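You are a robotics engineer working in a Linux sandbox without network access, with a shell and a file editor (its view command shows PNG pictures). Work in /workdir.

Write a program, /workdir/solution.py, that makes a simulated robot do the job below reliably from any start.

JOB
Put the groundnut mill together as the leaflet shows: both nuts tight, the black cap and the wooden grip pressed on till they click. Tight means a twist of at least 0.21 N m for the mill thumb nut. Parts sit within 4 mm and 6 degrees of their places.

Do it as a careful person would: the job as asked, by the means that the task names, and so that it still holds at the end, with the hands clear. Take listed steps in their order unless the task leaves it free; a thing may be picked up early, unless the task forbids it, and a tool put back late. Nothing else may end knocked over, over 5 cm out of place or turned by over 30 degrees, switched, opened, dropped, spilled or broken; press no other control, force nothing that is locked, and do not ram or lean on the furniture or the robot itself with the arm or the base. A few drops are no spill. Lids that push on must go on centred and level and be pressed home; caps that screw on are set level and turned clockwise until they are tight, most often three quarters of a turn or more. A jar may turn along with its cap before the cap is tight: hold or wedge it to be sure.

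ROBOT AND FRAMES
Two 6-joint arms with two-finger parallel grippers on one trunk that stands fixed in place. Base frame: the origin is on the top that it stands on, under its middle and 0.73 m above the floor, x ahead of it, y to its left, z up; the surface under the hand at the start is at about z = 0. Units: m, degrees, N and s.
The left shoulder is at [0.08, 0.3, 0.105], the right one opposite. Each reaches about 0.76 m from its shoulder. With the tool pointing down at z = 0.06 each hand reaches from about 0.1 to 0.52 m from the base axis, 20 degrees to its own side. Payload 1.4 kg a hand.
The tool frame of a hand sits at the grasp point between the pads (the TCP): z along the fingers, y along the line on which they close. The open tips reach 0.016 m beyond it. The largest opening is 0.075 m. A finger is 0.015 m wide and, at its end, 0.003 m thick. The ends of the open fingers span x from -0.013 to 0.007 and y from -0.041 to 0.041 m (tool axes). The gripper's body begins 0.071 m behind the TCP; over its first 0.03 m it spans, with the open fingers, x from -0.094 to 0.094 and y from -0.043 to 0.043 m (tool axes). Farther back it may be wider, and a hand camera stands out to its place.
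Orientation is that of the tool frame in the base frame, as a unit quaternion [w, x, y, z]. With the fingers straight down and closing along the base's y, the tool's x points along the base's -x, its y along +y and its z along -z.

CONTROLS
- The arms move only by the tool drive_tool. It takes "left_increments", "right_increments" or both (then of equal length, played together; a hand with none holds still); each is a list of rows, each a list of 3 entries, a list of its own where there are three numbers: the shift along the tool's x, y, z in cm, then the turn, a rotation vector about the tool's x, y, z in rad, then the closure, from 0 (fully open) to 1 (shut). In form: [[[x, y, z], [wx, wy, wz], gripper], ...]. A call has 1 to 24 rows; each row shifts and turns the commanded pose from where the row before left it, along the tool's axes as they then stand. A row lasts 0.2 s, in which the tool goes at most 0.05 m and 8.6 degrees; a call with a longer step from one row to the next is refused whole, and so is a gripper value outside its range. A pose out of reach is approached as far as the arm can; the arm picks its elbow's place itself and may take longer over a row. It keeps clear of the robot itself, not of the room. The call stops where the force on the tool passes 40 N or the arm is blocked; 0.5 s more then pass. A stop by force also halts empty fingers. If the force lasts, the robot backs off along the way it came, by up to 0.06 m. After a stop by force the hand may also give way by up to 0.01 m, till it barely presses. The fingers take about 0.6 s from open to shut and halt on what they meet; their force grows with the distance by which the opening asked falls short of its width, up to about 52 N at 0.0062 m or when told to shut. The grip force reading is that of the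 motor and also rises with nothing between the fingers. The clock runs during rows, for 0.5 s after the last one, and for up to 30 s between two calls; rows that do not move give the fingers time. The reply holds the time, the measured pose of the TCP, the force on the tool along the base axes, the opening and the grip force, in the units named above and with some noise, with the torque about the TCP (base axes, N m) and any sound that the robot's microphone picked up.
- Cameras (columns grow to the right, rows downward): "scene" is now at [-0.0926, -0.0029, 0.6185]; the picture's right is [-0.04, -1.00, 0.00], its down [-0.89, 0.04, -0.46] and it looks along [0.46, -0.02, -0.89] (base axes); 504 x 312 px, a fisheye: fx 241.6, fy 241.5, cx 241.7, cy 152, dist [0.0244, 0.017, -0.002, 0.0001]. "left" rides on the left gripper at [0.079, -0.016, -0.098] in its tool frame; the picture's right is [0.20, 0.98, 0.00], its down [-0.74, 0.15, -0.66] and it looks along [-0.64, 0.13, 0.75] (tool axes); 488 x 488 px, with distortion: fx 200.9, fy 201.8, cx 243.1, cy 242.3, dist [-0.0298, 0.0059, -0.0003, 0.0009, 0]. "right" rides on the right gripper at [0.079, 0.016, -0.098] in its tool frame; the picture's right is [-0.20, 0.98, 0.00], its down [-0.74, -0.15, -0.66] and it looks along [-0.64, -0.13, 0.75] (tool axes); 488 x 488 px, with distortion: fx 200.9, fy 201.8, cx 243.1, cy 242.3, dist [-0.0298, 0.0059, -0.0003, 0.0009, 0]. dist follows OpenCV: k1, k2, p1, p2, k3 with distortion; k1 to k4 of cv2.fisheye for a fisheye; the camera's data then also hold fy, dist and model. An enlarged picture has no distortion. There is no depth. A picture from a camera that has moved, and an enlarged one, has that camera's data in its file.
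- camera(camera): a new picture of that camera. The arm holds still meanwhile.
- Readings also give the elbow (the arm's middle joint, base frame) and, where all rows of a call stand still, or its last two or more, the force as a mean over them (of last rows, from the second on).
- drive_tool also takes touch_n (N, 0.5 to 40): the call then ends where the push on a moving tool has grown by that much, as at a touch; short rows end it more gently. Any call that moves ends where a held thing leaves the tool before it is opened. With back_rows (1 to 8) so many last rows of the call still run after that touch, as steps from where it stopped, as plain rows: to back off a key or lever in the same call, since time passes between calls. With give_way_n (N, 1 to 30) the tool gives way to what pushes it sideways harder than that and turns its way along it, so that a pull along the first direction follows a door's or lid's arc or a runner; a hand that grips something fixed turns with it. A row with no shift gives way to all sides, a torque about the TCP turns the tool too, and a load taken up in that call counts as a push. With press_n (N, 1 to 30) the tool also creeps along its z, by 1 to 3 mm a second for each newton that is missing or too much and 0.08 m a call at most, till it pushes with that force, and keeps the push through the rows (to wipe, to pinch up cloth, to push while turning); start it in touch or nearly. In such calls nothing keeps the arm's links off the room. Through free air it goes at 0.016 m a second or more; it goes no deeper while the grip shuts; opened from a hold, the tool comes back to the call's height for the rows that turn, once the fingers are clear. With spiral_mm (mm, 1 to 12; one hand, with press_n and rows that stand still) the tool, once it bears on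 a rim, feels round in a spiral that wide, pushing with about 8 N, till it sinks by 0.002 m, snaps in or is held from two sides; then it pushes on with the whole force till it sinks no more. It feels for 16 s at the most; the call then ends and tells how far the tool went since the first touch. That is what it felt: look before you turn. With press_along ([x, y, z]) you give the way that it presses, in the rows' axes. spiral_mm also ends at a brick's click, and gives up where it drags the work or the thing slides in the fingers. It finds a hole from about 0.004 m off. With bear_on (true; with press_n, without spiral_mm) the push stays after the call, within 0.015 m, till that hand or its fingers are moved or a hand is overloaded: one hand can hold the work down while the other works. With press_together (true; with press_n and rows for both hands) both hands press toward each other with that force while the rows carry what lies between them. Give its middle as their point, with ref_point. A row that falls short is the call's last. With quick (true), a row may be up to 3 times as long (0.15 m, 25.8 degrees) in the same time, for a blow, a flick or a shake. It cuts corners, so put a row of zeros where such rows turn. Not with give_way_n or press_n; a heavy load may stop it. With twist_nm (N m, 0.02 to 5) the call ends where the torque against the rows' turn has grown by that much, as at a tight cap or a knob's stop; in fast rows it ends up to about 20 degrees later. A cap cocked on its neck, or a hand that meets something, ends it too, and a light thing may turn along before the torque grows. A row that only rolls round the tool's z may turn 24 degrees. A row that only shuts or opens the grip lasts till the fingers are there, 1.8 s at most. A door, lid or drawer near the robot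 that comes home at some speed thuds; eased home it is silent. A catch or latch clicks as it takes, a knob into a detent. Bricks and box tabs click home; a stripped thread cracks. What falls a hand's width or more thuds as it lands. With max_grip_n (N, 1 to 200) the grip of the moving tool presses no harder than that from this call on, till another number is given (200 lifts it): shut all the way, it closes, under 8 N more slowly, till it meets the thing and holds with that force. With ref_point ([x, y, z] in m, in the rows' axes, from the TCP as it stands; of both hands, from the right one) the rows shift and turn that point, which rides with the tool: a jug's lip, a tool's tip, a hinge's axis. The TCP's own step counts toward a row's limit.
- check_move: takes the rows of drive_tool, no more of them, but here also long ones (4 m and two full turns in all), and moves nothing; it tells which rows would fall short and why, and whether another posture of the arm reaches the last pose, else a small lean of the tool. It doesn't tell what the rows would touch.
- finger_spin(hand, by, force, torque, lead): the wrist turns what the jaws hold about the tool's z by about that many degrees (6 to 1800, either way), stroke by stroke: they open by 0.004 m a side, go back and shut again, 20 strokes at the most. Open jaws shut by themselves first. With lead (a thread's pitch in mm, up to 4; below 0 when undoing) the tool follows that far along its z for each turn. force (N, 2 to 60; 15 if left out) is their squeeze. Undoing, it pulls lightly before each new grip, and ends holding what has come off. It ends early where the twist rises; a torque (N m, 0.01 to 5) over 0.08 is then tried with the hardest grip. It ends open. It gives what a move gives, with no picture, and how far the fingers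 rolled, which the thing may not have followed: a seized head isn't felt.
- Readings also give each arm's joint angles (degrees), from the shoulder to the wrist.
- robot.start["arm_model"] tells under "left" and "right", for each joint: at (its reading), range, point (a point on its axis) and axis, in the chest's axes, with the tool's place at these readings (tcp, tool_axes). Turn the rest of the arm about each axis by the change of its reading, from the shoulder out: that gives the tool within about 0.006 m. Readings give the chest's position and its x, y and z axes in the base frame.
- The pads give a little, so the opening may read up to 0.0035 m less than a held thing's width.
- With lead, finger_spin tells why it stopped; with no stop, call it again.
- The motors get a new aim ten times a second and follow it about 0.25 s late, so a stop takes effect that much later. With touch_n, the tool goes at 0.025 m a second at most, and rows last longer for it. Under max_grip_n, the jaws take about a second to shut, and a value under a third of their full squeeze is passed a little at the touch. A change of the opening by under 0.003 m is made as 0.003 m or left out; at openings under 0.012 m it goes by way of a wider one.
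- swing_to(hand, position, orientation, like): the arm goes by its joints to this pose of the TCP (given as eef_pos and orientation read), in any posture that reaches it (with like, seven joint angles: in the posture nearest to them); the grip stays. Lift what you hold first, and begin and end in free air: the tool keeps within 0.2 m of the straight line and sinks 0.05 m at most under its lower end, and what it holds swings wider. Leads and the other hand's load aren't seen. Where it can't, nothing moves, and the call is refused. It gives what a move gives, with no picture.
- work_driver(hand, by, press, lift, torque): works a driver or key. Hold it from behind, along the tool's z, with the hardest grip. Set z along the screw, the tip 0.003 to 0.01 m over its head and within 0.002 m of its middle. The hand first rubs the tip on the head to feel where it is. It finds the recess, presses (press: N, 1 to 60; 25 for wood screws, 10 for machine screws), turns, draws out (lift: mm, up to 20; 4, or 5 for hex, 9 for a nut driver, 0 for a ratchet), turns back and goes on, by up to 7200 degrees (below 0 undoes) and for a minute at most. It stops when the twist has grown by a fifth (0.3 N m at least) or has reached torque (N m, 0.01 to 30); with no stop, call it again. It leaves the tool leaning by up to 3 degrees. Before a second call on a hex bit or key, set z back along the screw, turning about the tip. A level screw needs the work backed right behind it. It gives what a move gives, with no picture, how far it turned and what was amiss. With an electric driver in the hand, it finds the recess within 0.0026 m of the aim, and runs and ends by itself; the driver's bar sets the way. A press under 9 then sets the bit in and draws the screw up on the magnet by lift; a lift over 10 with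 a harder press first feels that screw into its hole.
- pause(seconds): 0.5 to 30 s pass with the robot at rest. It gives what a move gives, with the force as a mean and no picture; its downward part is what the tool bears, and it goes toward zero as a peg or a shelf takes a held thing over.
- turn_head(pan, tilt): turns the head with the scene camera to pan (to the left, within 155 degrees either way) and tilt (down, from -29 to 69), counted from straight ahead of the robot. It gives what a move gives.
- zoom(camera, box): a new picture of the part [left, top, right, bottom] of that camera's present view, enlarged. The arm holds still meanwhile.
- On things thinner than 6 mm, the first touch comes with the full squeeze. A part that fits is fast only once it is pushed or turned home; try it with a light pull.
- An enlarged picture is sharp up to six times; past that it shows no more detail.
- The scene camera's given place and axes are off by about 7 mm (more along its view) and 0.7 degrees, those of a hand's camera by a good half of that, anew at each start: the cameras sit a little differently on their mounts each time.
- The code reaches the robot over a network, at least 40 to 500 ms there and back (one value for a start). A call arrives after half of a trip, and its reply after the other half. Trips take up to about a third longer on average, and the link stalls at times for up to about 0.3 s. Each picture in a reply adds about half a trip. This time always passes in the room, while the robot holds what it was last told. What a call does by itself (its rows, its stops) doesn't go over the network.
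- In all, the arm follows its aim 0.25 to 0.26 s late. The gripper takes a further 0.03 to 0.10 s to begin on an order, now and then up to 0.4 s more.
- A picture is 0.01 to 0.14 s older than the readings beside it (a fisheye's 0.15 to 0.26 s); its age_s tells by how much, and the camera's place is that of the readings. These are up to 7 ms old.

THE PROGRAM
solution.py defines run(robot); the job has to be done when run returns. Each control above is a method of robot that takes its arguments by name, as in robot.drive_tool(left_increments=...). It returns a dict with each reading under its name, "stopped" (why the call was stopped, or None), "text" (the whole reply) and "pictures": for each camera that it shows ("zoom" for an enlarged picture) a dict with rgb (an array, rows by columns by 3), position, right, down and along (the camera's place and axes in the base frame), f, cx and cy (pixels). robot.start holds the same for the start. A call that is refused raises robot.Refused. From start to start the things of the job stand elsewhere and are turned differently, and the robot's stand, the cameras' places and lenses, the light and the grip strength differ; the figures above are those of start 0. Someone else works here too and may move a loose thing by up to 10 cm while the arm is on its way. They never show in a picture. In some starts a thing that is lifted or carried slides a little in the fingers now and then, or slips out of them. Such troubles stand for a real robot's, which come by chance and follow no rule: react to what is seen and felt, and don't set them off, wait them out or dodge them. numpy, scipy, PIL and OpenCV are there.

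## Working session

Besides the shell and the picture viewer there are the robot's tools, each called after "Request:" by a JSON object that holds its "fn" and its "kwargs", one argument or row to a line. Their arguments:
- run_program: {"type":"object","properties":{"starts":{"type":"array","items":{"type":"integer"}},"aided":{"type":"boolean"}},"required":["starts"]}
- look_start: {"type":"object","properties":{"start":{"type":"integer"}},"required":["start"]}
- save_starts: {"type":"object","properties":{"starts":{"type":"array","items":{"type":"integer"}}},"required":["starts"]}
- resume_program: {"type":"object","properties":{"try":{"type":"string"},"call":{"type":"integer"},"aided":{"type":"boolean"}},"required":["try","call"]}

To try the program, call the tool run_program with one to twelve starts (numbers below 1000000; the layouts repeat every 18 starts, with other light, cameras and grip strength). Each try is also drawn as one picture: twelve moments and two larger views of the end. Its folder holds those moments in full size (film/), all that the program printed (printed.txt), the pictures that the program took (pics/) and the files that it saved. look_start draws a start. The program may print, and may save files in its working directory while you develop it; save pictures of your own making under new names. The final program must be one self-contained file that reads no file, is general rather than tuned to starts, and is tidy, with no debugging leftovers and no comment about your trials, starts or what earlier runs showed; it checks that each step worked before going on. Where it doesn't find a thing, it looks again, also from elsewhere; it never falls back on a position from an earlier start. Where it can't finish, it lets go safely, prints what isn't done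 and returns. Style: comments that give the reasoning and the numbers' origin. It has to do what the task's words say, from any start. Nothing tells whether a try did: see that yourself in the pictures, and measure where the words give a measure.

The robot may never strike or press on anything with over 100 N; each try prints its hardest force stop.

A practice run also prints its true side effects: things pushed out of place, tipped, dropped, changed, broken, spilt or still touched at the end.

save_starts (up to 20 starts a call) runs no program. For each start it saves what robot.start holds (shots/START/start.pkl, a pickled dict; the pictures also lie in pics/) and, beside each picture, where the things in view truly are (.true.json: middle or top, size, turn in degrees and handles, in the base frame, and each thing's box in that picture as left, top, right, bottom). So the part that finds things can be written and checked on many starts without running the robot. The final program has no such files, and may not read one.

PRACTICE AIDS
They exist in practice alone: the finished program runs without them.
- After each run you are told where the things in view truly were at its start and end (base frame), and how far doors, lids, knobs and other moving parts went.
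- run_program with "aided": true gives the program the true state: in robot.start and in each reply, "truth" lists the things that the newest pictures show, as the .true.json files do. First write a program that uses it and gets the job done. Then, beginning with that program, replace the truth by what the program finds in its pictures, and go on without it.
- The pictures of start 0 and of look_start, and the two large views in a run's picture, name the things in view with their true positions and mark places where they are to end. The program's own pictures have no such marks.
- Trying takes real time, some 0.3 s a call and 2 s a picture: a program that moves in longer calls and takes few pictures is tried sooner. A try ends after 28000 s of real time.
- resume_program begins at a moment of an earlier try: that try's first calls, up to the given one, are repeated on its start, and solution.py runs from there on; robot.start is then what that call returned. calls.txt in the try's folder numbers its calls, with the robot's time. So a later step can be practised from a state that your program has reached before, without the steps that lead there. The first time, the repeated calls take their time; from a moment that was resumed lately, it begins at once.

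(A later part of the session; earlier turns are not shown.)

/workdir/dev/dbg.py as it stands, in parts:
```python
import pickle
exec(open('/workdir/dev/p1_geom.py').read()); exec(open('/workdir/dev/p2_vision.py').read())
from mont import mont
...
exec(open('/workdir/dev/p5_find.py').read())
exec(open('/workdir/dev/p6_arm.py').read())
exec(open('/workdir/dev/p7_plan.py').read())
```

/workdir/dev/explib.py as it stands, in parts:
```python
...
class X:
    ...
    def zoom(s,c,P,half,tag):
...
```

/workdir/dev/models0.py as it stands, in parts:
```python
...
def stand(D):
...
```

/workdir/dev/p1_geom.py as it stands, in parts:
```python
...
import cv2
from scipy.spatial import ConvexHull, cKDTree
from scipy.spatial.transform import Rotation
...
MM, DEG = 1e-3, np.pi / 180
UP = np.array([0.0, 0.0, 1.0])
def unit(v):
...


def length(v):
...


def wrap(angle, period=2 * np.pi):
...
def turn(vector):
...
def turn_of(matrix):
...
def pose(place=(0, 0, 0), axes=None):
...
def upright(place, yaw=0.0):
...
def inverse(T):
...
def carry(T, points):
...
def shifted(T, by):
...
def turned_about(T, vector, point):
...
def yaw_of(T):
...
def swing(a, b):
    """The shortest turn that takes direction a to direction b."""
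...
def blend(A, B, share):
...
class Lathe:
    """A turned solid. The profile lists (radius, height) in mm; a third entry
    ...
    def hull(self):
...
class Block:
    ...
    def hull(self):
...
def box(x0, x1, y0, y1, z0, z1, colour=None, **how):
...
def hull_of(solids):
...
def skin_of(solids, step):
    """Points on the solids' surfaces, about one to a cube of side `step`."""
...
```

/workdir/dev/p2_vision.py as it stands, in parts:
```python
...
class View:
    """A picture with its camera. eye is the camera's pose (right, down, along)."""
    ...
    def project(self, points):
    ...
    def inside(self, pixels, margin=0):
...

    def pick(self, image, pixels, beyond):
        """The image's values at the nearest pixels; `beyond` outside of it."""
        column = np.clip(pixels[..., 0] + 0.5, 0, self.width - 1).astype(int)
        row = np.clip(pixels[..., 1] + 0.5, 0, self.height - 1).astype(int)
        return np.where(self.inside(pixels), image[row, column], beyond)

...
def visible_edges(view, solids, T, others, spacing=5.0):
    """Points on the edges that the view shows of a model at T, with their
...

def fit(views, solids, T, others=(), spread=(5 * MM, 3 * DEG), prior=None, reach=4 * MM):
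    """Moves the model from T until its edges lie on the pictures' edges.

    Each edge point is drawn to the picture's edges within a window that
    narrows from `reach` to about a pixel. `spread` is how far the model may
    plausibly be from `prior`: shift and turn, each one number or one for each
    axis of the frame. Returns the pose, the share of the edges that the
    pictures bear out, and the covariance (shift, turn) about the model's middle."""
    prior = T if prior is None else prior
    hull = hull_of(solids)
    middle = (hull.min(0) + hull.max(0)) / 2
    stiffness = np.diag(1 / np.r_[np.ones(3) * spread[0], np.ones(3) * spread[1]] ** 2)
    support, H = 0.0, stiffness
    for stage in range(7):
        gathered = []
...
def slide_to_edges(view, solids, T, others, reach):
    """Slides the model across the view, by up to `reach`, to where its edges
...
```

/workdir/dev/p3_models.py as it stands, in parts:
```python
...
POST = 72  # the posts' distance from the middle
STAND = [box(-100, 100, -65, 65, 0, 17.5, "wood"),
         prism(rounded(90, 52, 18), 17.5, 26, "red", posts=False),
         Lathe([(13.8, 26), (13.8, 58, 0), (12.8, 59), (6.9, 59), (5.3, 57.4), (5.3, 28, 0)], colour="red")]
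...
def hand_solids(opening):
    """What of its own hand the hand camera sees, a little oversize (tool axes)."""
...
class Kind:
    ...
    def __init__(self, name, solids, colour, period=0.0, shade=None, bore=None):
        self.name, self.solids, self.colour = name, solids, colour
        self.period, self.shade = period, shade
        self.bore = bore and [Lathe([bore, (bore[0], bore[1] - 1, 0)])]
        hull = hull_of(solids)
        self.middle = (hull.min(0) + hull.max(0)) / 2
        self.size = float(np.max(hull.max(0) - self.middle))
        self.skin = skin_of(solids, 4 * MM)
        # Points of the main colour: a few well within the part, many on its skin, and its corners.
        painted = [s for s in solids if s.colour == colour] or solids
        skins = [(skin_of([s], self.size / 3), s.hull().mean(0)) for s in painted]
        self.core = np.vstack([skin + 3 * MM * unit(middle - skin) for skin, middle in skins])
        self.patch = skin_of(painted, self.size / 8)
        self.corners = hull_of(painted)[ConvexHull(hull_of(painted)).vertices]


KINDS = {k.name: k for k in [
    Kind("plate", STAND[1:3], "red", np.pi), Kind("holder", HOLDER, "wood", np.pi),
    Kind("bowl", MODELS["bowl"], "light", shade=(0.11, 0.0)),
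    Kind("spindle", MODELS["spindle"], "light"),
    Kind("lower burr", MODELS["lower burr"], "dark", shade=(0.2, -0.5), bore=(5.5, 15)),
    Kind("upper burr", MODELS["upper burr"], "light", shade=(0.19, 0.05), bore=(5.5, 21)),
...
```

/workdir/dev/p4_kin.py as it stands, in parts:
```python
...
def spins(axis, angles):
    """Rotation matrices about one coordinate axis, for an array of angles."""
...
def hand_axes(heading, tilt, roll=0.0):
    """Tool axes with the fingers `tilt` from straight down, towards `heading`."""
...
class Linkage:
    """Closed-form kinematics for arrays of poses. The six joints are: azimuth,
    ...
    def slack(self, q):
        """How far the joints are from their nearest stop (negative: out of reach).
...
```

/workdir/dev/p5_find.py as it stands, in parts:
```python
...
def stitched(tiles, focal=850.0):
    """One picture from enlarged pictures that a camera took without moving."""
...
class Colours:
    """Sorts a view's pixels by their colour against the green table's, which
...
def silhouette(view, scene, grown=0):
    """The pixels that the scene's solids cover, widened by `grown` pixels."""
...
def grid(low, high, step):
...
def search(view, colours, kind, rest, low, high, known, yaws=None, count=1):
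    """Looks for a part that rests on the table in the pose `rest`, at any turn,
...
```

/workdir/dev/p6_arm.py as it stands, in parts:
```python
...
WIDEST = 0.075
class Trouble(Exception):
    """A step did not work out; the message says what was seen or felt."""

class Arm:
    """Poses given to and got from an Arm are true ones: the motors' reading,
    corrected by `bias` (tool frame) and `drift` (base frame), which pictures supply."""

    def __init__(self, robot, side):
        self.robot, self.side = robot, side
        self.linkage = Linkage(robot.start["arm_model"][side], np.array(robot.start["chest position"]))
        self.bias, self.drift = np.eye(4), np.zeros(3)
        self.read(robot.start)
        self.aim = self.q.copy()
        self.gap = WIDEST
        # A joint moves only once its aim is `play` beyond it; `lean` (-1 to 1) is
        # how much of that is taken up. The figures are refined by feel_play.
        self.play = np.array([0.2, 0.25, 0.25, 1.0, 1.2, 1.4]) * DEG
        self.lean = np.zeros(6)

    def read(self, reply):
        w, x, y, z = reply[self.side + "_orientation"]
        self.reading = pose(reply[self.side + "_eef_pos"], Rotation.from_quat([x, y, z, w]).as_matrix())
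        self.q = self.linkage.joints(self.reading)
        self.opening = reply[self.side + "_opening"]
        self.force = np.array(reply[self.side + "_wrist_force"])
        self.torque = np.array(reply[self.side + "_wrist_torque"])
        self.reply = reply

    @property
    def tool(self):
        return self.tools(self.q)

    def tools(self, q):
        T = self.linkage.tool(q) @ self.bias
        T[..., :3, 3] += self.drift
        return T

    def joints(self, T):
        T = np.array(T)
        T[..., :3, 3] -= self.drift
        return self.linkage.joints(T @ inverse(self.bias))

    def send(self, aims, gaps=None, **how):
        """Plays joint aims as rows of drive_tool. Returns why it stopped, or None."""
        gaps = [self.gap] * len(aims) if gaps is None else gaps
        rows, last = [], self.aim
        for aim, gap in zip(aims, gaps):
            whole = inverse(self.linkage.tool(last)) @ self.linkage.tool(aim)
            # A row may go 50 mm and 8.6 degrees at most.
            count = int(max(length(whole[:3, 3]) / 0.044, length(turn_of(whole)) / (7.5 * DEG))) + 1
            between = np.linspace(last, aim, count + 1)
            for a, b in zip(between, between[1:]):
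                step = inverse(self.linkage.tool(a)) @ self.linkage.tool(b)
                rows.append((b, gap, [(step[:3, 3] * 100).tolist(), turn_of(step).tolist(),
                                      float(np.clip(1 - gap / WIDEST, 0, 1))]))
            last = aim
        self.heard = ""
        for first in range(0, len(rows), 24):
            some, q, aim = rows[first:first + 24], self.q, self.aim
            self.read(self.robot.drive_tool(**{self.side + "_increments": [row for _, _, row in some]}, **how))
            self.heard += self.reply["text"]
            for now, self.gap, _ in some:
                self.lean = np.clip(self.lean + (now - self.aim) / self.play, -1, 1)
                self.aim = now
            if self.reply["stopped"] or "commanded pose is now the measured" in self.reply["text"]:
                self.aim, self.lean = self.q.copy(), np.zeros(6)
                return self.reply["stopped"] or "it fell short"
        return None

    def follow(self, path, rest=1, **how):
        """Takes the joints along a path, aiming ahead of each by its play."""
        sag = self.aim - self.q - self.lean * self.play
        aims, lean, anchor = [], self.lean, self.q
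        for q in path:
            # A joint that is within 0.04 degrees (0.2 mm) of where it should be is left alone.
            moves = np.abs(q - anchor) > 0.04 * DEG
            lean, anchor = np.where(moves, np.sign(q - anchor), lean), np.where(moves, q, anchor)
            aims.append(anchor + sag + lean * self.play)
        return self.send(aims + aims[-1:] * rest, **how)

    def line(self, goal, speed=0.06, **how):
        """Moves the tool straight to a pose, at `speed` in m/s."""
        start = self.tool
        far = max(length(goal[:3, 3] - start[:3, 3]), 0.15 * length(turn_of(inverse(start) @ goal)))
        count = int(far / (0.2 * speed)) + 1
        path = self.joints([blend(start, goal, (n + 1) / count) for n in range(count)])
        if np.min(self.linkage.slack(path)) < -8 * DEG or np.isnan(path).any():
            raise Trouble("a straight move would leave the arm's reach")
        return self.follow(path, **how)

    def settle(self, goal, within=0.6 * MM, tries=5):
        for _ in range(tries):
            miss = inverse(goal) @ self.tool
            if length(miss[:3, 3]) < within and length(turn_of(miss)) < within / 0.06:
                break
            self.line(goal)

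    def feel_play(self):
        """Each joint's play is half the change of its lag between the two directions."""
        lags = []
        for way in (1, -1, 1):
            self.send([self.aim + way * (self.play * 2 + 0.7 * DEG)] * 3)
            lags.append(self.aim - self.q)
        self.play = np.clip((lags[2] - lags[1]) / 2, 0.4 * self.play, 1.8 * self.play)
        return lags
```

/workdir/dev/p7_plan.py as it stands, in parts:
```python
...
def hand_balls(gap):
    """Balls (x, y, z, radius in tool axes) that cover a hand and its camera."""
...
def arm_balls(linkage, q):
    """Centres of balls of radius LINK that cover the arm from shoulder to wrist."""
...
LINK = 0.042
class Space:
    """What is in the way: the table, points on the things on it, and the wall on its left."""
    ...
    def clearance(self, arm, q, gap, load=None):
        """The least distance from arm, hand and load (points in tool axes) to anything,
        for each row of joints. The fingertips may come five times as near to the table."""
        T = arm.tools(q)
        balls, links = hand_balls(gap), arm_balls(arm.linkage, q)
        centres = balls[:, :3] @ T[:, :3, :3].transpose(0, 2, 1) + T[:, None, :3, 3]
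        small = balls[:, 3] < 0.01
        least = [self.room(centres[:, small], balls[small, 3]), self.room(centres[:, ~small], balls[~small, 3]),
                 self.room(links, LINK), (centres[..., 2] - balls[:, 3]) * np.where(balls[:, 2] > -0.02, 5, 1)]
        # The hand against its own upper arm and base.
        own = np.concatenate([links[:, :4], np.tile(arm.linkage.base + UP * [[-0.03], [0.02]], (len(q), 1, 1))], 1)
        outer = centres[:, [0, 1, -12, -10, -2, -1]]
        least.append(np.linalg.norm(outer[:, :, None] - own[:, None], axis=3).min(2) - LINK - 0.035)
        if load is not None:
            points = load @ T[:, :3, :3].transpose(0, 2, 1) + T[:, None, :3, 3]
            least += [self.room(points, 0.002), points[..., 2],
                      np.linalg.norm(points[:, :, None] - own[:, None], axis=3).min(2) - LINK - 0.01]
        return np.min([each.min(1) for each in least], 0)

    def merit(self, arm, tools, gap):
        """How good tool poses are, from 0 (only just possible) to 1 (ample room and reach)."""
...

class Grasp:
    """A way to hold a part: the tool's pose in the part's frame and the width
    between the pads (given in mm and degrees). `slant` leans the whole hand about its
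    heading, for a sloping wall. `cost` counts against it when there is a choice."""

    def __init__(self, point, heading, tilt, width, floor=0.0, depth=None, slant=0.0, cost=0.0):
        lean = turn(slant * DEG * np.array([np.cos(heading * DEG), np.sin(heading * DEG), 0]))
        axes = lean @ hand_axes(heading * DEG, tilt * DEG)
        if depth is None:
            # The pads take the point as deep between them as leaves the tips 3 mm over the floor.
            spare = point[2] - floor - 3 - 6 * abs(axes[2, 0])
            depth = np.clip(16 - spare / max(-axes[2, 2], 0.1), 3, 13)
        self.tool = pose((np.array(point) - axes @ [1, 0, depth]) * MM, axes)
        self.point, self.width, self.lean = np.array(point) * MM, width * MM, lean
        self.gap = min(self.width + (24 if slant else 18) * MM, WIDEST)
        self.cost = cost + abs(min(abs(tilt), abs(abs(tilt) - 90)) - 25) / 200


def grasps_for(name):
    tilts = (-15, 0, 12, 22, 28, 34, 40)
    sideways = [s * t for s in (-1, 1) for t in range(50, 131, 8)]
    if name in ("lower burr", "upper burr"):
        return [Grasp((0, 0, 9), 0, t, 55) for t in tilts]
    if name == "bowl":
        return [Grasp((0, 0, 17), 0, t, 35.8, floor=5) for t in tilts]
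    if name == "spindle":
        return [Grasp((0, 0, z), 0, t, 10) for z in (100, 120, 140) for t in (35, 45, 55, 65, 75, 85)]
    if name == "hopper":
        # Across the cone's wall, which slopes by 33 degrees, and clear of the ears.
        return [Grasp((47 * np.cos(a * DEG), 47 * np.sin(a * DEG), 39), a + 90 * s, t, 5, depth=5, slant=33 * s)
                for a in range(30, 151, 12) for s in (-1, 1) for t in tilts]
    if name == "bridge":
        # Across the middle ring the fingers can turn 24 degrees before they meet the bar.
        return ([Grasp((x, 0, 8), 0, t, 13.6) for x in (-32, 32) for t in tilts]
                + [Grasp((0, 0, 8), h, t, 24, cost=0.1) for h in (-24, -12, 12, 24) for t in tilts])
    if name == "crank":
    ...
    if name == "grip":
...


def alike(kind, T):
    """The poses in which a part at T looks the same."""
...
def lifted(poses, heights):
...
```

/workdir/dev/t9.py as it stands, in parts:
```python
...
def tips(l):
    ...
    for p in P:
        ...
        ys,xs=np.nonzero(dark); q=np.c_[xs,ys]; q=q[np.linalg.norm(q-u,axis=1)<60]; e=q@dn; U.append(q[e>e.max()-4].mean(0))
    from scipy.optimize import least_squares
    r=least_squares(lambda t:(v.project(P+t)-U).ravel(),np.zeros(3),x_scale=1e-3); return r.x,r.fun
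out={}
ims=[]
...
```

```bash
cd /workdir/dev; python - <<'EOF'
s=open('p2_vision.py').read()
s=s.replace("prior=None, reach=4 * MM):","prior=None, reach=4 * MM, pivot=None):")
s=s.replace("    middle = (hull.min(0) + hull.max(0)) / 2\n","    middle = (hull.min(0) + hull.max(0)) / 2 if pivot is None else pivot\n")
s=s.replace("axis of the frame. Returns the pose,","axis of the frame, about `pivot` (else the model's middle). Returns the pose,")
open('p2_vision.py','w').write(s)

s=open('p6_arm.py').read()
a=s.index('class Arm')
s=s[:a]+'''class Arm:
    """Poses given to and got from an Arm are true ones: the motors' reading,
    corrected by `bias` (a turn in tool axes) and `drift`, which pictures supply."""

    # A joint follows only once its aim is this far beyond it (measured in small steps).
    PLAY = np.array([0.05, 0.1, 0.1, 0.75, 0.6, 0.7]) * DEG

    def __init__(self, robot, side):
        self.robot, self.side = robot, side
        self.linkage = Linkage(robot.start["arm_model"][side], np.array(robot.start["chest position"]))
        self.bias, self.drift = np.eye(4), np.zeros(3)
        self.read(robot.start)
        self.aim, self.gap = self.q.copy(), WIDEST
        self.lean = np.zeros(6)  # how much of its play each joint has taken up, -1 to 1
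        self.lens = View(robot.start["pictures"][side])
        self.given_mount = inverse(self.linkage.tool(self.q)) @ self.lens.eye
        self.mount = self.given_mount
        self.home_drift = None  # the drift at the mill, once that has been seen

    def read(self, reply):
        w, x, y, z = reply[self.side + "_orientation"]
        self.q = self.linkage.joints(pose(reply[self.side + "_eef_pos"], Rotation.from_quat([x, y, z, w]).as_matrix()))
        self.opening = reply[self.side + "_opening"]
        self.force = np.array(reply[self.side + "_wrist_force"])
        self.torque = np.array(reply[self.side + "_wrist_torque"])
        self.reply = reply

    @property
    def tool(self):
        return self.tools(self.q)

    def tools(self, q):
        T = self.linkage.tool(q) @ self.bias
        T[..., :3, 3] += self.drift
        return T

    def joints(self, T):
        T = np.array(T)
        T[..., :3, 3] -= self.drift
        return self.linkage.joints(T @ inverse(self.bias))

    def is_at(self, T):
        """Takes note that the tool truly is at T."""
        reading = self.linkage.tool(self.q)
        self.bias, self.drift = pose(axes=reading[:3, :3].T @ T[:3, :3]), T[:3, 3] - reading[:3, 3]

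    def hand(self):
        """The hand as an entry of a scene: it hides things from its camera."""
        return hand_solids(self.opening), self.tool

    def look(self, points):
        """An enlarged picture of the given points from the hand's camera."""
        self.lens.eye = self.tool @ self.mount
        view = View(self.robot.zoom(camera=self.side, box=self.lens.box_around(points))["pictures"]["zoom"])
        # The wrist creeps on after a move; the picture tells where it has got to.
        self.q = self.linkage.joints(view.eye @ inverse(self.given_mount))
        view.eye = self.tool @ self.mount
        return view

    def find_mount(self):
        """Places the camera on the hand by the two open fingertips, which must
        show dark against a plain ground. Their corners lie at `tips`."""
        tips = np.array([[6.5, side * (self.opening / MM / 2 + 1.3), 15.5] for side in (-1, 1)]) * MM
        view = self.look(carry(self.tool, np.vstack([tips + [0, side * 0.022, 0] for side in (-1, 1)])))
        view.eye = self.given_mount
        grey = view.rgb.mean(2)
        dark = np.argwhere(grey < 0.55 * np.median(grey))[:, ::-1]
        seen = []
        for pixel in view.project(tips):
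            near = dark[np.linalg.norm(dark - pixel, axis=1) < 0.1 * view.focal[0]]
            if len(near) < 50:
                raise Trouble(f"the {self.side} fingertips do not show")
            seen.append(near[near[:, 1] < near[:, 1].min() + 4].mean(0))
        offset = least_squares(lambda by: (view.project(tips + by * MM) - seen).ravel(), np.zeros(3)).x
        self.mount = shifted(self.given_mount, -offset * MM)

    def send(self, aims, gaps=None, **how):
        """Plays joint aims as rows of drive_tool. Returns why it stopped, or None."""
        rows, last = [], self.aim
        for aim, gap in zip(aims, gaps or [self.gap] * len(aims)):
            whole = inverse(self.linkage.tool(last)) @ self.linkage.tool(aim)
            # A row may go 50 mm and 8.6 degrees at most.
            count = int(max(length(whole[:3, 3]) / 0.044, length(turn_of(whole)) / (7.5 * DEG))) + 1
            between = np.linspace(last, aim, count + 1)
            for a, b in zip(between, between[1:]):
                step = inverse(self.linkage.tool(a)) @ self.linkage.tool(b)
                rows.append((b, gap, [(step[:3, 3] * 100).tolist(), turn_of(step).tolist(), 1 - gap / WIDEST]))
            last = aim
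        self.heard = ""
        for first in range(0, len(rows), 24):
            some = rows[first:first + 24]
            self.read(self.robot.drive_tool(**{self.side + "_increments": [row for _, _, row in some]}, **how))
            self.heard += self.reply["text"]
            for aim, self.gap, _ in some:
                self.lean = np.clip(self.lean + (aim - self.aim) / self.PLAY / 2, -1, 1)
                self.aim = aim
            if self.reply["stopped"] or "commanded pose is now the measured" in self.reply["text"]:
                self.aim, self.lean = self.q.copy(), np.zeros(6)
                return self.reply["stopped"] or "it fell short"
        return None

    def follow(self, path, gaps=None, **how):
        """Takes the joints along a path, aiming ahead of each by its play."""
        sag = self.aim - self.q - self.lean * self.PLAY
        aims, lean = [], self.lean
        for before, q in zip([self.q, *path], path):
            # The play is crossed gradually, or the readings' scatter would make it hunt.
            lean = np.clip(lean + (q - before) / (0.3 * DEG), -1, 1)
            aims.append(q + sag + lean * self.PLAY)
        stopped = self.send(aims + aims[-1:], gaps and gaps + gaps[-1:], **how)
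        if not stopped:
            self.lean = lean
        return stopped

    def through(self, poses, **how):
        path = self.joints(poses)
        if np.min(self.linkage.slack(path)) < -1 * DEG:
            raise Trouble("a move would leave the arm's reach")
        return self.follow(path, **how)

    def line(self, goal, speed=0.05, **how):
        """Moves the tool straight to a pose, at `speed` in m/s."""
        start = self.tool
        far = max(length(goal[:3, 3] - start[:3, 3]), 0.15 * length(turn_of(inverse(start) @ goal)))
        count = int(far / (0.2 * speed)) + 1
        return self.through([blend(start, goal, (n + 1) / count) for n in range(count)], **how)

    def settle(self, goal, point=(0, 0, 0), within=0.7 * MM):
        """Brings the tool to a pose, above all its `point` (tool axes). The last
        millimetres are left to the three big joints, which have hardly any play."""
        for attempt in range(6):
            miss = carry(goal, point) - carry(self.tool, point)
            if attempt < 3 and (length(turn_of(inverse(goal) @ self.tool)) > 0.9 * DEG or length(miss) > 4 * MM):
                stopped = self.line(goal)
            elif length(miss) > within:
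                nudged = self.tools(self.q + np.eye(6)[:3] * 1e-4)
                slopes = np.array([carry(T, point) - carry(self.tool, point) for T in nudged]).T / 1e-4
                stopped = self.send([self.aim + np.r_[np.linalg.solve(slopes, 0.9 * miss), 0, 0, 0]] * 2)
            else:
                return
            if stopped:
                raise Trouble(f"the {self.side} hand was stopped: {stopped}")

    def set_gap(self, gap, **how):
        return self.send([self.aim], [float(np.clip(gap, 0, WIDEST))], **how)
'''
open('p6_arm.py','w').write(s)

s=open('p2_vision.py').read()
s=s.replace('''    def pick(self''','''    def box_around(self, points):
        """A square box for zoom that holds the points, as far as the picture goes."""
        pixels = np.clip(self.project(points), 0, [self.width, self.height])
        side = int(np.clip(np.ptp(pixels, axis=0).max(), 84, self.height))  # 84 px: six times enlarged
        corner = (pixels.min(0) + pixels.max(0) - side) / 2
        left, top = np.clip(corner, 0, [self.width - side, self.height - side]).astype(int).tolist()
        return [left, top, left + side, top + side]

    def pick(self''')
open('p2_vision.py','w').write(s)
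s=open('p1_geom.py').read()
s=s.replace('from scipy.spatial import','from scipy.optimize import least_squares\nfrom scipy.sparse.csgraph import dijkstra\nfrom scipy.spatial import',1)
open('p1_geom.py','w').write(s)

s=open('p7_plan.py').read()
s=s.replace("balls, links = hand_balls(gap), arm_balls(arm.linkage, q)","balls, links = hand_balls(gap), arm_balls(arm.linkage, q) + arm.drift")
s=s.replace("np.tile(arm.linkage.base + UP","np.tile(arm.linkage.base + arm.drift + UP")
s=s.replace('''

class Grasp:''','''
    def route(self, arm, goal, gap, load=None):
        """Joint angles that lead from where the arm is to `goal` through free air:
        the shortest way over a net of way points, its legs checked only as needed."""
        ends = np.array([arm.q, goal])
        raised = arm.joints(lifted(arm.tools(ends), [0.025, 0.05, 0.09, 0.15])).reshape(-1, 6)
        back = arm.joints([T @ pose((0, 0, -d)) for T in arm.tools(ends) for d in (0.04, 0.08)])
        inward = -np.sign(arm.linkage.base[1])
        net = [arm.joints(pose([*(arm.linkage.base[:2] + r * np.array([np.cos(a), np.sin(a)])), z], hand_axes(a, t * DEG)))
               for a in inward * np.arange(-30, 91, 15) * DEG for r in (0.2, 0.29, 0.38, 0.47)
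               for z, t in ((0.1, 15), (0.18, 25), (0.27, 42), (0.36, 70))]
        nodes = np.vstack([raised, back, net])
        nodes = nodes[arm.linkage.slack(nodes) > 3 * DEG]
        nodes = np.vstack([ends, nodes[self.clearance(arm, nodes, gap, load) > 0.008]])
        places, tight = arm.tools(nodes)[:, :3, 3], self.clearance(arm, ends, gap, load)
        far = (np.linalg.norm(places[:, None] - places, axis=2)
               + 0.1 * np.linalg.norm(nodes[:, None] - nodes, axis=2))
        for margin in (0.022, 0.012):
            cost, checked = far + 0.03, set()
            for _ in range(400):
                total, before = dijkstra(cost, indices=0, return_predecessors=True)
                if not np.isfinite(total[1]):
                    break
                chain = [1]
                while chain[0]:
                    chain.insert(0, before[chain[0]])
                legs = [leg for leg in zip(chain, chain[1:]) if leg not in checked]
                if not legs:
                    return nodes[chain]
                for i, j in legs:
                    checked.add((i, j))
                    q = np.linspace(nodes[i], nodes[j], int(far[i, j] / 0.012) + 2)
                    # Close to a tight start or goal the margin may be as small as it is there.
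                    away = np.linalg.norm(arm.tools(q)[:, None, :3, 3] - places[:2], axis=2)
                    needed = np.minimum(np.min(tight - 0.002 + 0.15 * away, 1), margin)
                    if np.any(self.clearance(arm, q, gap, load) < needed):
                        cost[i, j] = cost[j, i] = np.inf
        raise Trouble(f"there is no free way for the {arm.side} arm")


class Grasp:''')
s=s.replace("        self.point, self.width, self.lean = np.array(point) * MM, width * MM, lean\n","        self.point, self.width, self.slanted = np.array(point) * MM, width * MM, lean @ UP if slant else None\n")
s=s.replace("tilts = (-15, 0, 12, 22, 28, 34, 40)","tilts = (-15, 0, 12, 22, 28, 34, 39, 43)")
open('p7_plan.py','w').write(s)
EOF
cat > p8_table.py <<'EOF'


# ----------------------------------------------------------------------------
# What is where, and the moves that every step shares.
# ----------------------------------------------------------------------------
class Seat:
    """A part's place in the stand's frame (mm). `entry` is the part's height as
    it first meets what it goes on. A part that `slides` finds its own way down."""

    def __init__(self, name, height, entry, x=0, yaw=0, slides=False):
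        self.name, self.entry, self.height, self.slides = name, entry * MM, height * MM, slides
        self.place = upright((x * MM, 0, height * MM), yaw * DEG)


# In the leaflet's order. The stand's x points to the left; the leaflet has the crank to the right.
SEATS = [Seat("bowl", 26, 59), Seat("spindle", 28, 59),
         Seat("lower burr", 59, 215, slides=True), Seat("upper burr", 74, 215, slides=True),
         Seat("worm", 95, 215, slides=True), Seat("hopper", 90.5, 215), Seat("bridge", 143, 215),
         Seat("nut", 157, 178, x=POST), Seat("nut", 157, 178, x=-POST), Seat("collar", 157, 215),
         Seat("crank", 187, 215, yaw=180), Seat("cap", 201, 215), Seat("grip", 202, 228, x=-92)]

PARK = np.array([0, 130, 75, 40, 0, 0]) * DEG  # folded up and back, out of the head's view
BENCH = np.array([0.04, -0.45]), np.array([0.68, 0.62])  # all of the table that the arms reach
STAND_SKIN = skin_of(STAND, 4 * MM)


class Part:
    def __init__(self, name, T):
        self.name, self.kind, self.T = name, KINDS[name], T

    @property
    def middle(self):
        return carry(self.T, self.kind.middle)


def rests_of(name):
    """The poses in which a part may rest on the table, the usual one first."""
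    if name == "grip":  # on its bulge and its narrow end
        return [pose((0, 0, 11.8 * MM), spins(1, 86.7 * DEG))]
    return [np.eye(4)]


class Table:
    def __init__(self, robot):
        self.robot = robot
        self.arms = [Arm(robot, "left"), Arm(robot, "right")]
        self.stand = self.holder = self.head = self.left_edge = None
        self.loose, self.fitted, self.clutter = [], [], np.zeros((0, 3))
        self.held = None  # (arm, part, the part's pose in tool axes)

    def scene(self, but=None):
        """Everything with a known shape and place."""
        things = [self.holder] * (self.holder is not None) + self.fitted + self.loose
        return [(STAND, self.stand)] + [(p.kind.solids, p.T) for p in things if p is not but]

    def space(self, arm, but=(), more=()):
        things = [self.holder] * (self.holder is not None) + self.fitted + self.loose + list(more)
        other = self.arms[arm is self.arms[0]]
        ways = unit([w for w in np.ndindex(5, 5, 5) if 0 in w or 4 in w] - np.array(2))
        balls = np.vstack([arm_balls(other.linkage, PARK), other.linkage.base, other.linkage.base - 0.04 * UP,
                           carry(other.linkage.tool(PARK), hand_balls(0.05)[::5, :3]),
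                           [(-0.06, 0, z) for z in np.arange(0, 0.7, 0.04)]])  # the last are the head's pole
        # A grab rail runs along the wall, 35 mm beyond the table's edge; the wall is 85 mm beyond.
        rail = [(x, self.left_edge + 0.035, z) for x in np.arange(-0.4, 0.7, 0.01) for z in (0.28, 0.3, 0.32)]
        return Space(np.vstack([carry(self.stand, STAND_SKIN), self.clutter, rail,
                                (balls[:, None] + LINK * ways).reshape(-1, 3) + arm.drift]
                               + [carry(p.T, p.kind.skin) for p in things if p not in but]),
                     self.left_edge + 0.08)

    # ---- looking with the head

    def head_view(self, points=None):
        """The head's view of some points, or else of the whole table."""
        if points is not None:
            return View(self.robot.zoom(camera="scene", box=self.head.box_around(points))["pictures"]["zoom"],
                        self.head.eye)
        pixels = self.head.project(grid(*BENCH, 0.1))
        low = np.maximum(pixels.min(0), 0)
        high = np.minimum(pixels.max(0) + 10, [self.head.width, self.head.height])
        side = 134  # enlarged nearly four times, a pixel is under a millimetre
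        lefts, tops = (np.linspace(a, b - side, int(np.ceil((b - a - 8) / (side - 8)))).astype(int).tolist()
                       for a, b in zip(low, high))
        return View(stitched([self.robot.zoom(camera="scene", box=[x, y, x + side, y + side])["pictures"]["zoom"]
                              for x in lefts for y in tops]), self.head.eye)

    def find_stand(self, view):
        """Finds the stand, and corrects the head camera so that it stands level on z = 0."""
        found = search(view, Colours(view), KINDS["plate"], np.eye(4), *BENCH, [])
        if not found:
            raise Trouble("the stand does not show")
        rough = found[0][1]
        starts = sorted((slide_to_edges(view, STAND, turned_about(rough, UP * a * DEG, rough[:3, 3]), [], 0.015)
                         for a in range(-12, 13, 2)), key=lambda start: -start[1])
        T, support, _ = max((fit([view], STAND, T, [], (0.01, [0.7 * DEG, 0.7 * DEG, 10 * DEG]), rough)
                             for T, _ in starts[:3]), key=lambda f: f[1])
        if support < 0.45:
            raise Trouble("the stand does not show")
        level = upright([*T[:2, 3], 0], yaw_of(T))
        view.eye = self.head.eye = level @ inverse(T) @ view.eye
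        self.stand = upright(level[:3, 3], np.pi / 2 + wrap(yaw_of(T) - np.pi / 2, np.pi))

    def survey(self, names):
        """Parks the arms and finds the named parts, and all else that is in the way."""
        for arm in self.arms:
            self.park(arm)
        view = self.head_view()
        if self.stand is None:
            self.find_stand(view)
        colours = Colours(view)
        self.loose, self.holder = [], None
        # Large and brightly coloured things first: they then explain their share of the picture.
        for name in ("holder", "bowl", "hopper", "crank", "bridge", "nut", "grip", "upper burr",
                     "lower burr", "collar", "worm", "cap"):
            count = 1 if name == "holder" else names.count(name)
            found = search(view, colours, KINDS[name], rests_of(name)[0], *BENCH, self.scene(), count=count)
            parts = [Part(name, T) for score, T in found[:count] if score > 0.9]
            if name != "holder":
                self.loose += parts
            elif parts:
                self.holder = parts[0]
                if "spindle" in names:
                    self.loose.append(Part("spindle", shifted(self.holder.T, 6 * MM * UP)))
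        self.map_clutter(view, colours)

    def map_clutter(self, view, colours):
        """Whatever is neither table nor a known thing is taken to be as big as it could
        be: a column on each spot, as high as the picture stays covered above it."""
        links = [([Lathe([(0, -70), (70, -35), (70, 35), (0, 70)])], pose(centre)) for arm in self.arms
                 for centre in np.vstack([arm_balls(arm.linkage, arm.q)[:5], arm.linkage.base])]
        plates = [([box(-55, 55, -125, 125, 0, 20)], pose(arm.linkage.base * [1, 1, 0])) for arm in self.arms]
        known = silhouette(view, self.scene() + links + plates, 5) | colours.blank
        spots = grid(BENCH[0] - [0, 0.1], BENCH[1] + 0.08, 0.008)
        on_table = view.pick(colours.table & ~colours.blank, view.project(spots), False)
        self.left_edge = float(np.percentile(spots[on_table & (spots[:, 0] > 0.2), 1], 99.8))
        strange = cv2.morphologyEx((~colours.table & ~known).astype(np.uint8), cv2.MORPH_OPEN, np.ones((3, 3))) > 0
        spots = spots[spots[:, 1] < self.left_edge - 0.012]
        columns = spots[:, None] + np.arange(0, 0.28, 0.008)[:, None] * UP
        pixels = view.project(columns)
        covered = view.pick(strange, pixels, False)
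        standing = np.cumprod(covered | ~view.inside(pixels) | view.pick(known, pixels, True), 1) > 0
        standing &= np.cumsum(covered[:, ::-1] | ~view.inside(pixels)[:, ::-1], 1)[:, ::-1] > 0
        self.clutter = columns[standing & covered[:, :1]]

    # ---- moving

    def travel(self, arm, goal, gap=None):
        """Takes the arm through free air to a tool pose or to joint angles."""
        goal = arm.joints(goal) if np.ndim(goal) == 2 else goal
        if arm.linkage.slack(goal) < 0:
            raise Trouble(f"a pose is out of the {arm.side} arm's reach")
        load, width = None, max(arm.opening, gap or 0)
        if self.held and self.held[0] is arm:
            load = carry(self.held[2], skin_of(self.held[1].kind.solids, 0.012))
        nodes = self.space(arm).route(arm, goal, width, load) if self.stand is not None else [arm.q, goal]
        path = []
        for a, b in zip(nodes, nodes[1:]):
            step = inverse(arm.tools(a)) @ arm.tools(b)
            count = int(max(length(step[:3, 3]) / 0.028, np.abs(b - a).max() / (5 * DEG))) + 3
            path += [a + (b - a) * (1 - np.cos(np.pi * (n + 1) / count)) / 2 for n in range(count)]
        stopped = arm.follow(path, gap and [gap] * len(path))
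        if stopped:
            raise Trouble(f"the {arm.side} arm was stopped on its way: {stopped}")

    def park(self, arm):
        if np.abs(arm.q - PARK).max() > 4 * DEG:
            self.travel(arm, PARK, None if self.held else WIDEST)

    def bring_out(self, arm):
        """Only one arm is out at a time. Its first move is to get its bearings."""
        self.park(self.arms[arm is self.arms[0]])
        if arm.home_drift is None:
            heading = np.arctan2(*(self.stand[:2, 3] - arm.linkage.base[:2])[::-1])
            back = np.array([np.cos(heading), np.sin(heading), 0])
            views = np.array([pose(self.stand[:3, 3] - d * back + z * UP, hand_axes(heading, t * DEG))
                              for d in (0.13, 0.18, 0.23, 0.28) for z, t in ((0.17, 18), (0.21, 24), (0.25, 32))])
            q = arm.joints(views)
            room = np.where(arm.linkage.slack(q) > 6 * DEG, self.space(arm).clearance(arm, np.nan_to_num(q), WIDEST), -1)
            self.travel(arm, views[np.argmax(room)])
            self.get_bearings(arm, rough=True)
        arm.drift = arm.home_drift

    def get_bearings(self, arm, rough=False):
        """Corrects the arm's readings by how its camera sees the stand."""
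        view = arm.look(carry(self.stand, hull_of(STAND) * (1.5 if rough else 1.1)))
        others = self.scene()[1:] + [arm.hand()] + self.load()
        T, spread = self.stand, (6 * MM, 1.5 * DEG)
        if rough:
            T, spread = slide_to_edges(view, STAND, T, others, 0.045)[0], (0.025, 5 * DEG)
            T = fit([view], STAND, T, others, spread, self.stand, 10 * MM)[0]
        pivot = carry(inverse(self.stand), arm.tool[:3, 3])
        fits = [fit([view], STAND, start, others, spread, self.stand, 4 * MM, pivot)
                for start in (T, slide_to_edges(view, STAND, T, others, 0.012)[0])]
        T, support, _ = max(fits, key=lambda f: f[1])
        if support < 0.3:
            raise Trouble(f"the {arm.side} hand's camera does not make out the stand")
        arm.is_at(self.stand @ inverse(T) @ arm.tool)
        arm.home_drift = arm.drift

    def load(self):
        """The held part as a scene."""
        return [(self.held[1].kind.solids, self.held[0].tool @ self.held[2])] if self.held else []
EOF
cat > p9_job.py <<'EOF'


# ----------------------------------------------------------------------------
# Choosing how to move a part, taking it up and putting it on.
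# ----------------------------------------------------------------------------
class Move:
    """A part goes from `source` to `target` (its poses, each spun about its own
    axis to suit the grasp). It enters turned by `twist`."""

    def __init__(self, merit, arm, grasp, source, target, twist=0.0):
        self.merit, self.arm, self.grasp = merit, arm, grasp
        self.source, self.target, self.twist = source, target, twist


def approach(name, grasp, T):
    """The offset from which the hand goes straight to its grasp on a part at T."""
    tool = T @ grasp.tool
    if name == "spindle" and T[2, 2] > 0.9:
        return -0.045 * tool[:3, 2]
    if grasp.slanted is not None:
        return 0.045 * T[:3, :3] @ grasp.slanted
    near = carry(T, KINDS[name].skin)
    near = near[np.linalg.norm((near - tool[:3, 3])[:, :2], axis=1) < 0.03]
    return UP * (near[:, 2].max() - tool[2, 3] + 0.035)


class Fitter(Table):
    def pick_merits(self, space, arm, name, T, grasps):
        """For each grasp, how well the arm can take the part from T, and in which spin."""
        spun = alike(KINDS[name], T)
        tools = spun[None] @ np.array([g.tool for g in grasps])[:, None]
        ways = np.zeros(tools.shape[:2] + (4, 3))
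        for i, grasp in enumerate(grasps):
            way = T[:3, :3].T @ approach(name, grasp, T)
            ways[i] = np.array([0, 0.5, 1, 0])[:, None] * ((spun[:, :3, :3] @ way)[:, None] if T[2, 2] > 0.9
                                                           else T[:3, :3] @ way)
        ways[..., 3, 2] = 0.05
        tools = np.repeat(tools[:, :, None], 4, 2)
        tools[..., :3, 3] += ways
        merits = space.merit(arm, tools, grasps[0].gap).min(2)
        # Of equally good ways, the one with the wrist straightest; the closing line level.
        q = np.nan_to_num(arm.joints(tools[:, :, 0]))
        merits = merits - 0.1 * np.abs(q[..., 5]) - (T[2, 2] < 0.9) * np.abs(tools[:, :, 0, 2, 1]) * (merits > 0) * merits
        return merits.max(1), spun[merits.argmax(1)]

    def seat_merits(self, space, arm, seat, tools, width):
        """For each tool pose on the part, how well the arm can bring it to its seat,
        in which spin, and with which twist."""
        spun = alike(KINDS[seat.name], self.stand @ seat.place)
        lowest = seat.entry - 0.05 if seat.slides else seat.height + 6 * MM
        heights = np.linspace(lowest, seat.entry + 9 * MM, 4) - seat.height
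        paths = lifted(spun[None] @ tools[:, None], heights)
        merits = space.merit(arm, paths, width + 8 * MM)
        twists = np.zeros(merits.shape[:2])
        if seat.name == "bridge":  # above the studs it is free to turn on the spindle
            for twist in np.array([-15, 15, -30, 30]) * DEG:
                top = space.merit(arm, turned_about(np.eye(4), twist * UP, self.stand[:3, 3]) @ paths[:, :, 3], width)
                better = top - 0.2 > merits[..., 3]
                twists[better], merits[better, 3] = twist, top[better] - 0.1
        q = np.nan_to_num(arm.joints(paths[:, :, 0]))
        merits = merits.min(2) - 0.1 * np.abs(q[..., 5])
        best = merits.argmax(1)
        return merits.max(1), spun[best], twists[np.arange(len(best)), best]

    def direct_move(self, part, seat, earlier=()):
        """The best way to take a part straight to its seat, or None. `earlier`
        lists (part, seat) for the steps that will have been done by then."""
        grasps, moves = grasps_for(part.name), []
        for arm in self.arms:
            space = self.space(arm, [part] + [p for p, _ in earlier],
                               [Part(s.name, self.stand @ s.place) for _, s in earlier])
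            picks, sources = self.pick_merits(space, arm, part.name, part.T, grasps)
            puts, targets, twists = self.seat_merits(space, arm, seat, np.array([g.tool for g in grasps]),
                                                     max(g.width for g in grasps))
            both = np.minimum(picks, puts)
            i = np.argmax(np.where(both > 0.1, both + 0.2 * (picks + puts) - [g.cost for g in grasps], -9))
            if both[i] > 0.1:
                moves.append(Move(both[i] - grasps[i].cost, arm, grasps[i], sources[i], targets[i], twists[i]))
        return max(moves, key=lambda move: move.merit, default=None)

    # ---- taking up

    def take(self, part, move):
        arm, grasp, kind = move.arm, move.grasp, part.kind
        self.bring_out(arm)
        part.T = move.source
        way = approach(part.name, grasp, part.T)
        self.travel(arm, shifted(part.T @ grasp.tool, way), grasp.gap)
        self.sight(arm, part, rough=True)
        arm.settle(shifted(part.T @ grasp.tool, 0.75 * way), within=2 * MM)
        self.sight(arm, part)
        if arm.line(shifted(part.T @ grasp.tool, 2 * MM * UP), touch_n=25):
            raise Trouble(f"the fingers met something on their way to the {part.name}")
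        self.sight(arm, part)
        arm.settle(part.T @ grasp.tool, within=1 * MM)
        hold = inverse(arm.tool) @ part.T
        arm.set_gap(0)
        if abs(arm.opening + 1.5 * MM - grasp.width) > 4 * MM:
            raise Trouble(f"the fingers closed to {arm.opening / MM:.0f} mm on the {part.name}")
        hold[1, 3] -= carry(hold, grasp.point)[1]  # closing has centred it
        self.loose.remove(part)
        self.held = arm, part, hold
        self.grasp = grasp
        if arm.line(shifted(arm.tool, 0.05 * UP)):
            raise Trouble(f"the {part.name} could not be lifted")
        self.see_hold()

    def sight(self, arm, part, rough=False):
        """Corrects the arm's drift, and the part's turn, by how the hand's camera sees the part."""
        kind, margin = part.kind, 0.022 if rough else 0.006
        corners = carry(part.T, kind.corners)
        view = arm.look(np.vstack([corners + margin * way for way in np.vstack([np.eye(3), -np.eye(3)])]))
        others, T = self.scene(but=part) + [arm.hand()], part.T
        if rough and part.name != "spindle":
            rest = shifted(T, -part.middle * [1, 1, 0])
            turns = [0] if not kind.period and T[2, 2] > 0.9 else np.arange(-6, 7, 3) * DEG
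            found = search(view, Colours(view), kind, rest, part.middle - margin, part.middle + margin, others, turns)
            if not found or found[0][0] < 0.6:
                raise Trouble(f"the {part.name} is not where it was")
            T = found[0][1]
        elif rough:
            T = slide_to_edges(view, kind.solids, T, others, margin)[0]
        spread = ([0.01, 0.01, 0.004] if rough else 0.002, np.array([0.7, 0.7, 3]) * DEG)
        T, support, _ = fit([view], kind.solids, T, others, spread, part.T, 3 * MM)
        if support < 0.25:
            raise Trouble(f"the {part.name} is not where it was")
        arm.drift = arm.drift + part.middle - carry(T, kind.middle)
        if kind.period or part.T[2, 2] < 0.9:
            part.T = turned_about(part.T, UP * turn_of(T @ inverse(part.T))[2], part.middle)

    def see_hold(self):
        """Measures how the part sits in the fingers."""
        arm, part, hold = self.held
        if abs(arm.opening + 1.5 * MM - self.grasp.width) > 5 * MM:
            self.held = None
            raise Trouble(f"the {part.name} has slipped out of the fingers")
        corners = carry(arm.tool @ hold, part.kind.corners)
        view = arm.look(np.vstack([corners + 0.006 * way for way in np.vstack([np.eye(3), -np.eye(3)])]))
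        view.eye = arm.mount
        fingers = [(hand_solids(arm.opening), np.eye(4))]
        spread = (np.array([1.5, 0.7, 1.5]) * MM, np.array([2, 3, 2]) * DEG)
        seen, support, _ = fit([view], part.kind.solids, hold, fingers, spread, reach=2.5 * MM, pivot=self.grasp.point)
        if not part.kind.period:  # a round part's spin does not show
            seen = pose(seen[:3, 3], turn(swing(hold[:3, 2], seen[:3, 2])) @ hold[:3, :3])
        self.held = arm, part, seen

    # ---- putting on

    def see_spindle(self, arm):
        """Measures how the spindle leans in its bore, and returns its pose."""
        spindle = next(p for p in self.fitted if p.name == "spindle")
        view = arm.look(carry(spindle.T, [[x, y, z] for x in (-0.012, 0.012) for y in (-0.012, 0.012) for z in (0.14, 0.195)]))
        others = self.scene(but=spindle) + [arm.hand()] + self.load()
        upright_pose = self.stand @ SEATS[1].place
        T, support, _ = fit([view], spindle.kind.solids, spindle.T, others, (0.3 * MM, 0.8 * DEG), upright_pose,
                            3 * MM, np.array([0, 0, 0.015]))
        return T

    def put_on(self, seat, move):
        arm, part, hold = self.held
        arm.drift = arm.home_drift

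        def tool_at(height, twist=0.0, off=np.zeros(3)):
            T = shifted(turned_about(move.target, twist * UP, move.target[:3, 3]), UP * (height - seat.height) + off)
            return T @ inverse(self.held[2])

        self.travel(arm, tool_at(seat.entry + 12 * MM, move.twist))
        for _ in range(2):
            self.get_bearings(arm)
            self.see_hold()
            off = np.zeros(3)
            if seat.entry > 0.2 and seat.name in ("lower burr", "upper burr", "worm", "bridge"):
                off = (carry(self.see_spindle(arm), [0, 0, 0.187]) - self.stand[:3, 3]) * [1, 1, 0]
            arm.settle(tool_at(seat.entry + 5 * MM, move.twist, off), self.held[2][:3, 3])
        lowest = max(seat.entry - 0.05, seat.height) if seat.slides else seat.height
        for height in np.linspace(seat.entry - 8 * MM, lowest, 4):
            stopped = arm.line(tool_at(height, 0, off * (height - 0.04) / 0.175), 0.025, touch_n=20)
            if stopped:
                break
        arm.set_gap(self.grasp.width + 10 * MM)
        part.T, self.held = move.target, None
        self.fitted.append(part)
        arm.line(shifted(arm.tool, UP * (seat.entry + 0.012 - lowest)))

    def begin(self):
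        for arm in self.arms:
            self.travel(arm, pose([0.33, arm.tool[1, 3], 0.3], hand_axes(0, 50 * DEG)))
            self.park(arm)
            arm.find_mount()
        self.robot.turn_head(pan=8, tilt=54)
        self.head = View(self.robot.camera(camera="scene")["pictures"]["scene"])
        self.survey([seat.name for seat in SEATS])

    def step(self, seat):
        part = next(p for p in self.loose if p.name == seat.name)
        move = self.direct_move(part, seat)
        self.take(part, move)
        self.put_on(seat, move)
EOF
cat > harness.py <<'EOF'


# ======================= development harness (not in the final file)
import pickle, time, os, sys, traceback
np.set_printoptions(linewidth=200, suppress=True, precision=2)
LOG = open('log.txt', 'w')
def log(*a):
    print(f'[{Count.n}]', *a, file=LOG, flush=True)
class Count:
    n = 0
    pics = 0
class Spy:
    def __init__(s, r): s.r = r; s.start = r.start; s.Refused = r.Refused
    def __getattr__(s, k):
        f = getattr(s.r, k)
        def g(**kw):
            out = f(**kw); Count.n += 1
            if k == 'drive_tool':
                h = 'left' if 'left_increments' in kw else 'right'
                extra = [l for l in out['text'].split('\n') if not l.startswith(('left_', 'right_', 'time_s', 'chest', 'head pan', 'left joints', 'right joints'))]
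                log('   drive', h[0], len(kw[h + '_increments']), {a: b for a, b in kw.items() if 'incr' not in a} or '', np.array(out[h + '_eef_pos']) * 1000,
                    'F', np.round(out[h + '_wrist_force']).astype(int), 'M', np.array(out[h + '_wrist_torque']), 'o %.1f' % (out[h + '_opening'] * 1000), out['stopped'] or '', ' '.join(extra)[:260])
            return out
        return g
def overlay(view, scene, others=()):
    im = view.rgb.copy()
    for i, (s, T) in enumerate(scene):
        p, a = visible_edges(view, s, T, [x for j, x in enumerate(scene) if j != i] + list(others), 7)
        for u in (view.project(p) if len(p) else []): cv2.circle(im, tuple(np.round(u * 16).astype(int)), 12, (0, 255, 0), -1, cv2.LINE_AA, 4)
    return im
_fit = fit
def fit(views, solids, T, others=(), spread=(5 * MM, 3 * DEG), prior=None, reach=4 * MM, pivot=None):
    out = _fit(views, solids, T, others, spread, prior, reach, pivot)
    who = sys._getframe(1); who = who.f_back if who.f_code.co_name.startswith('<') else who
    who = who.f_code.co_name
    if who not in ('judged', 'find_stand'):
        P = T if prior is None else prior; m = hull_of(solids).mean(0) if pivot is None else pivot
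        name = next((k for k, v in KINDS.items() if v.solids is solids), 'stand' if solids is STAND else '?')
        log(who, name, 'sup %.2f' % out[1], 'd', (carry(out[0], m) - carry(P, m)) * 1000, 'r', turn_of(out[0] @ inverse(P)) / DEG, 'sd', np.sqrt(np.diag(out[2]))[:3] * 1000, np.sqrt(np.diag(out[2]))[3:] / DEG)
        for j, v in enumerate(views):
            cv2.imwrite(f'f{Count.n:04d}_{who}_{name.replace(" ", "")}{j or ""}.jpg', overlay(v, [(solids, out[0])], others)[..., ::-1])
    return out
_travel = Table.travel
def travel(s, arm, goal, gap=None):
    t = time.time(); _travel(s, arm, goal, gap); log('travel', arm.side, 'q', np.round(arm.q / DEG), 't %.1f' % (time.time() - t))
Table.travel = travel
_take = Fitter.take
def take(s, part, m):
    T = m.source @ m.grasp.tool; Z = m.target @ m.grasp.tool
    f = lambda T: 'head %.0f tilt %.0f' % (np.arctan2(-T[0, 1], T[1, 1]) / DEG, np.arccos(-T[2, 2]) / DEG)
    log('=== TAKE', part.name, m.arm.side, 'merit %.2f' % m.merit, 'at', part.middle * 1000, f(T), '->', f(Z), 'pt', m.grasp.point * 1000, 'twist %.0f' % (m.twist / DEG)); return _take(s, part, m)
Fitter.take = take
def pack(job):
    P = lambda p: p and (p.name, p.T)
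    arms = [{k: v for k, v in a.__dict__.items() if k not in ('robot', 'linkage', 'reply', 'lens')} for a in job.arms]
    d = {k: v for k, v in job.__dict__.items() if k not in ('robot', 'arms', 'loose', 'fitted', 'holder', 'held', 'head', 'grasp')}
    held = job.held and (job.arms.index(job.held[0]), P(job.held[1]), job.held[2], job.grasp.__dict__)
    lens = lambda v: {k: x for k, x in v.__dict__.items() if k not in ('rgb', 'log')}
    return dict(d=d, arms=arms, links=[a.linkage.__dict__ for a in job.arms], lenses=[lens(a.lens) for a in job.arms], loose=[P(p) for p in job.loose], fitted=[P(p) for p in job.fitted], holder=P(job.holder), held=held, head=lens(job.head), n=Count.n)
def unpack(S, robot, cls):
    def make(c, d):
        o = c.__new__(c); o.__dict__.update(d); return o
    job = make(cls, S['d']); job.robot = robot
    job.arms = [make(Arm, dict(a, robot=robot, linkage=make(Linkage, k), lens=make(View, l))) for a, k, l in zip(S['arms'], S['links'], S['lenses'])]
    job.loose = [Part(*p) for p in S['loose']]; job.fitted = [Part(*p) for p in S['fitted']]; job.holder = S['holder'] and Part(*S['holder'])
    job.head = make(View, S['head']); job.held = S['held'] and (job.arms[S['held'][0]], Part(*S['held'][1]), S['held'][2])
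    if job.held: job.grasp = make(Grasp, S['held'][3])
    Count.n = S['n']; return job
def save(job, tag):
    pickle.dump(pack(job), open(f'state_{tag}.pkl', 'wb')); log('#### saved', tag); print(tag, Count.n, end='; ')
EOF
cat > main_dev.py <<'EOF'
def run(robot):
    robot = Spy(robot)
    try:
        job = Fitter(robot); job.begin(); save(job, 0)
        log([(p.name, p.middle * 1000) for p in job.loose], job.left_edge, len(job.clutter), job.stand[:3, 3])
        for i in range(0, 3):
            job.step(SEATS[i]); save(job, i + 1)
    except Exception:
        log(traceback.format_exc()); print(traceback.format_exc()[-400:])
EOF
cat > build.sh <<'EOF'
#!/bin/bash
cd /workdir/dev; cat p1_geom.py p2_vision.py p3_models.py p4_kin.py p5_find.py p6_arm.py p7_plan.py p8_table.py p9_job.py $(ls pa_*.py 2>/dev/null) harness.py ${1:-main_dev.py} > ../solution.py; python -m py_compile ../solution.py
EOF
chmod +x build.sh; ./build.sh
```

```text
(no output)
```

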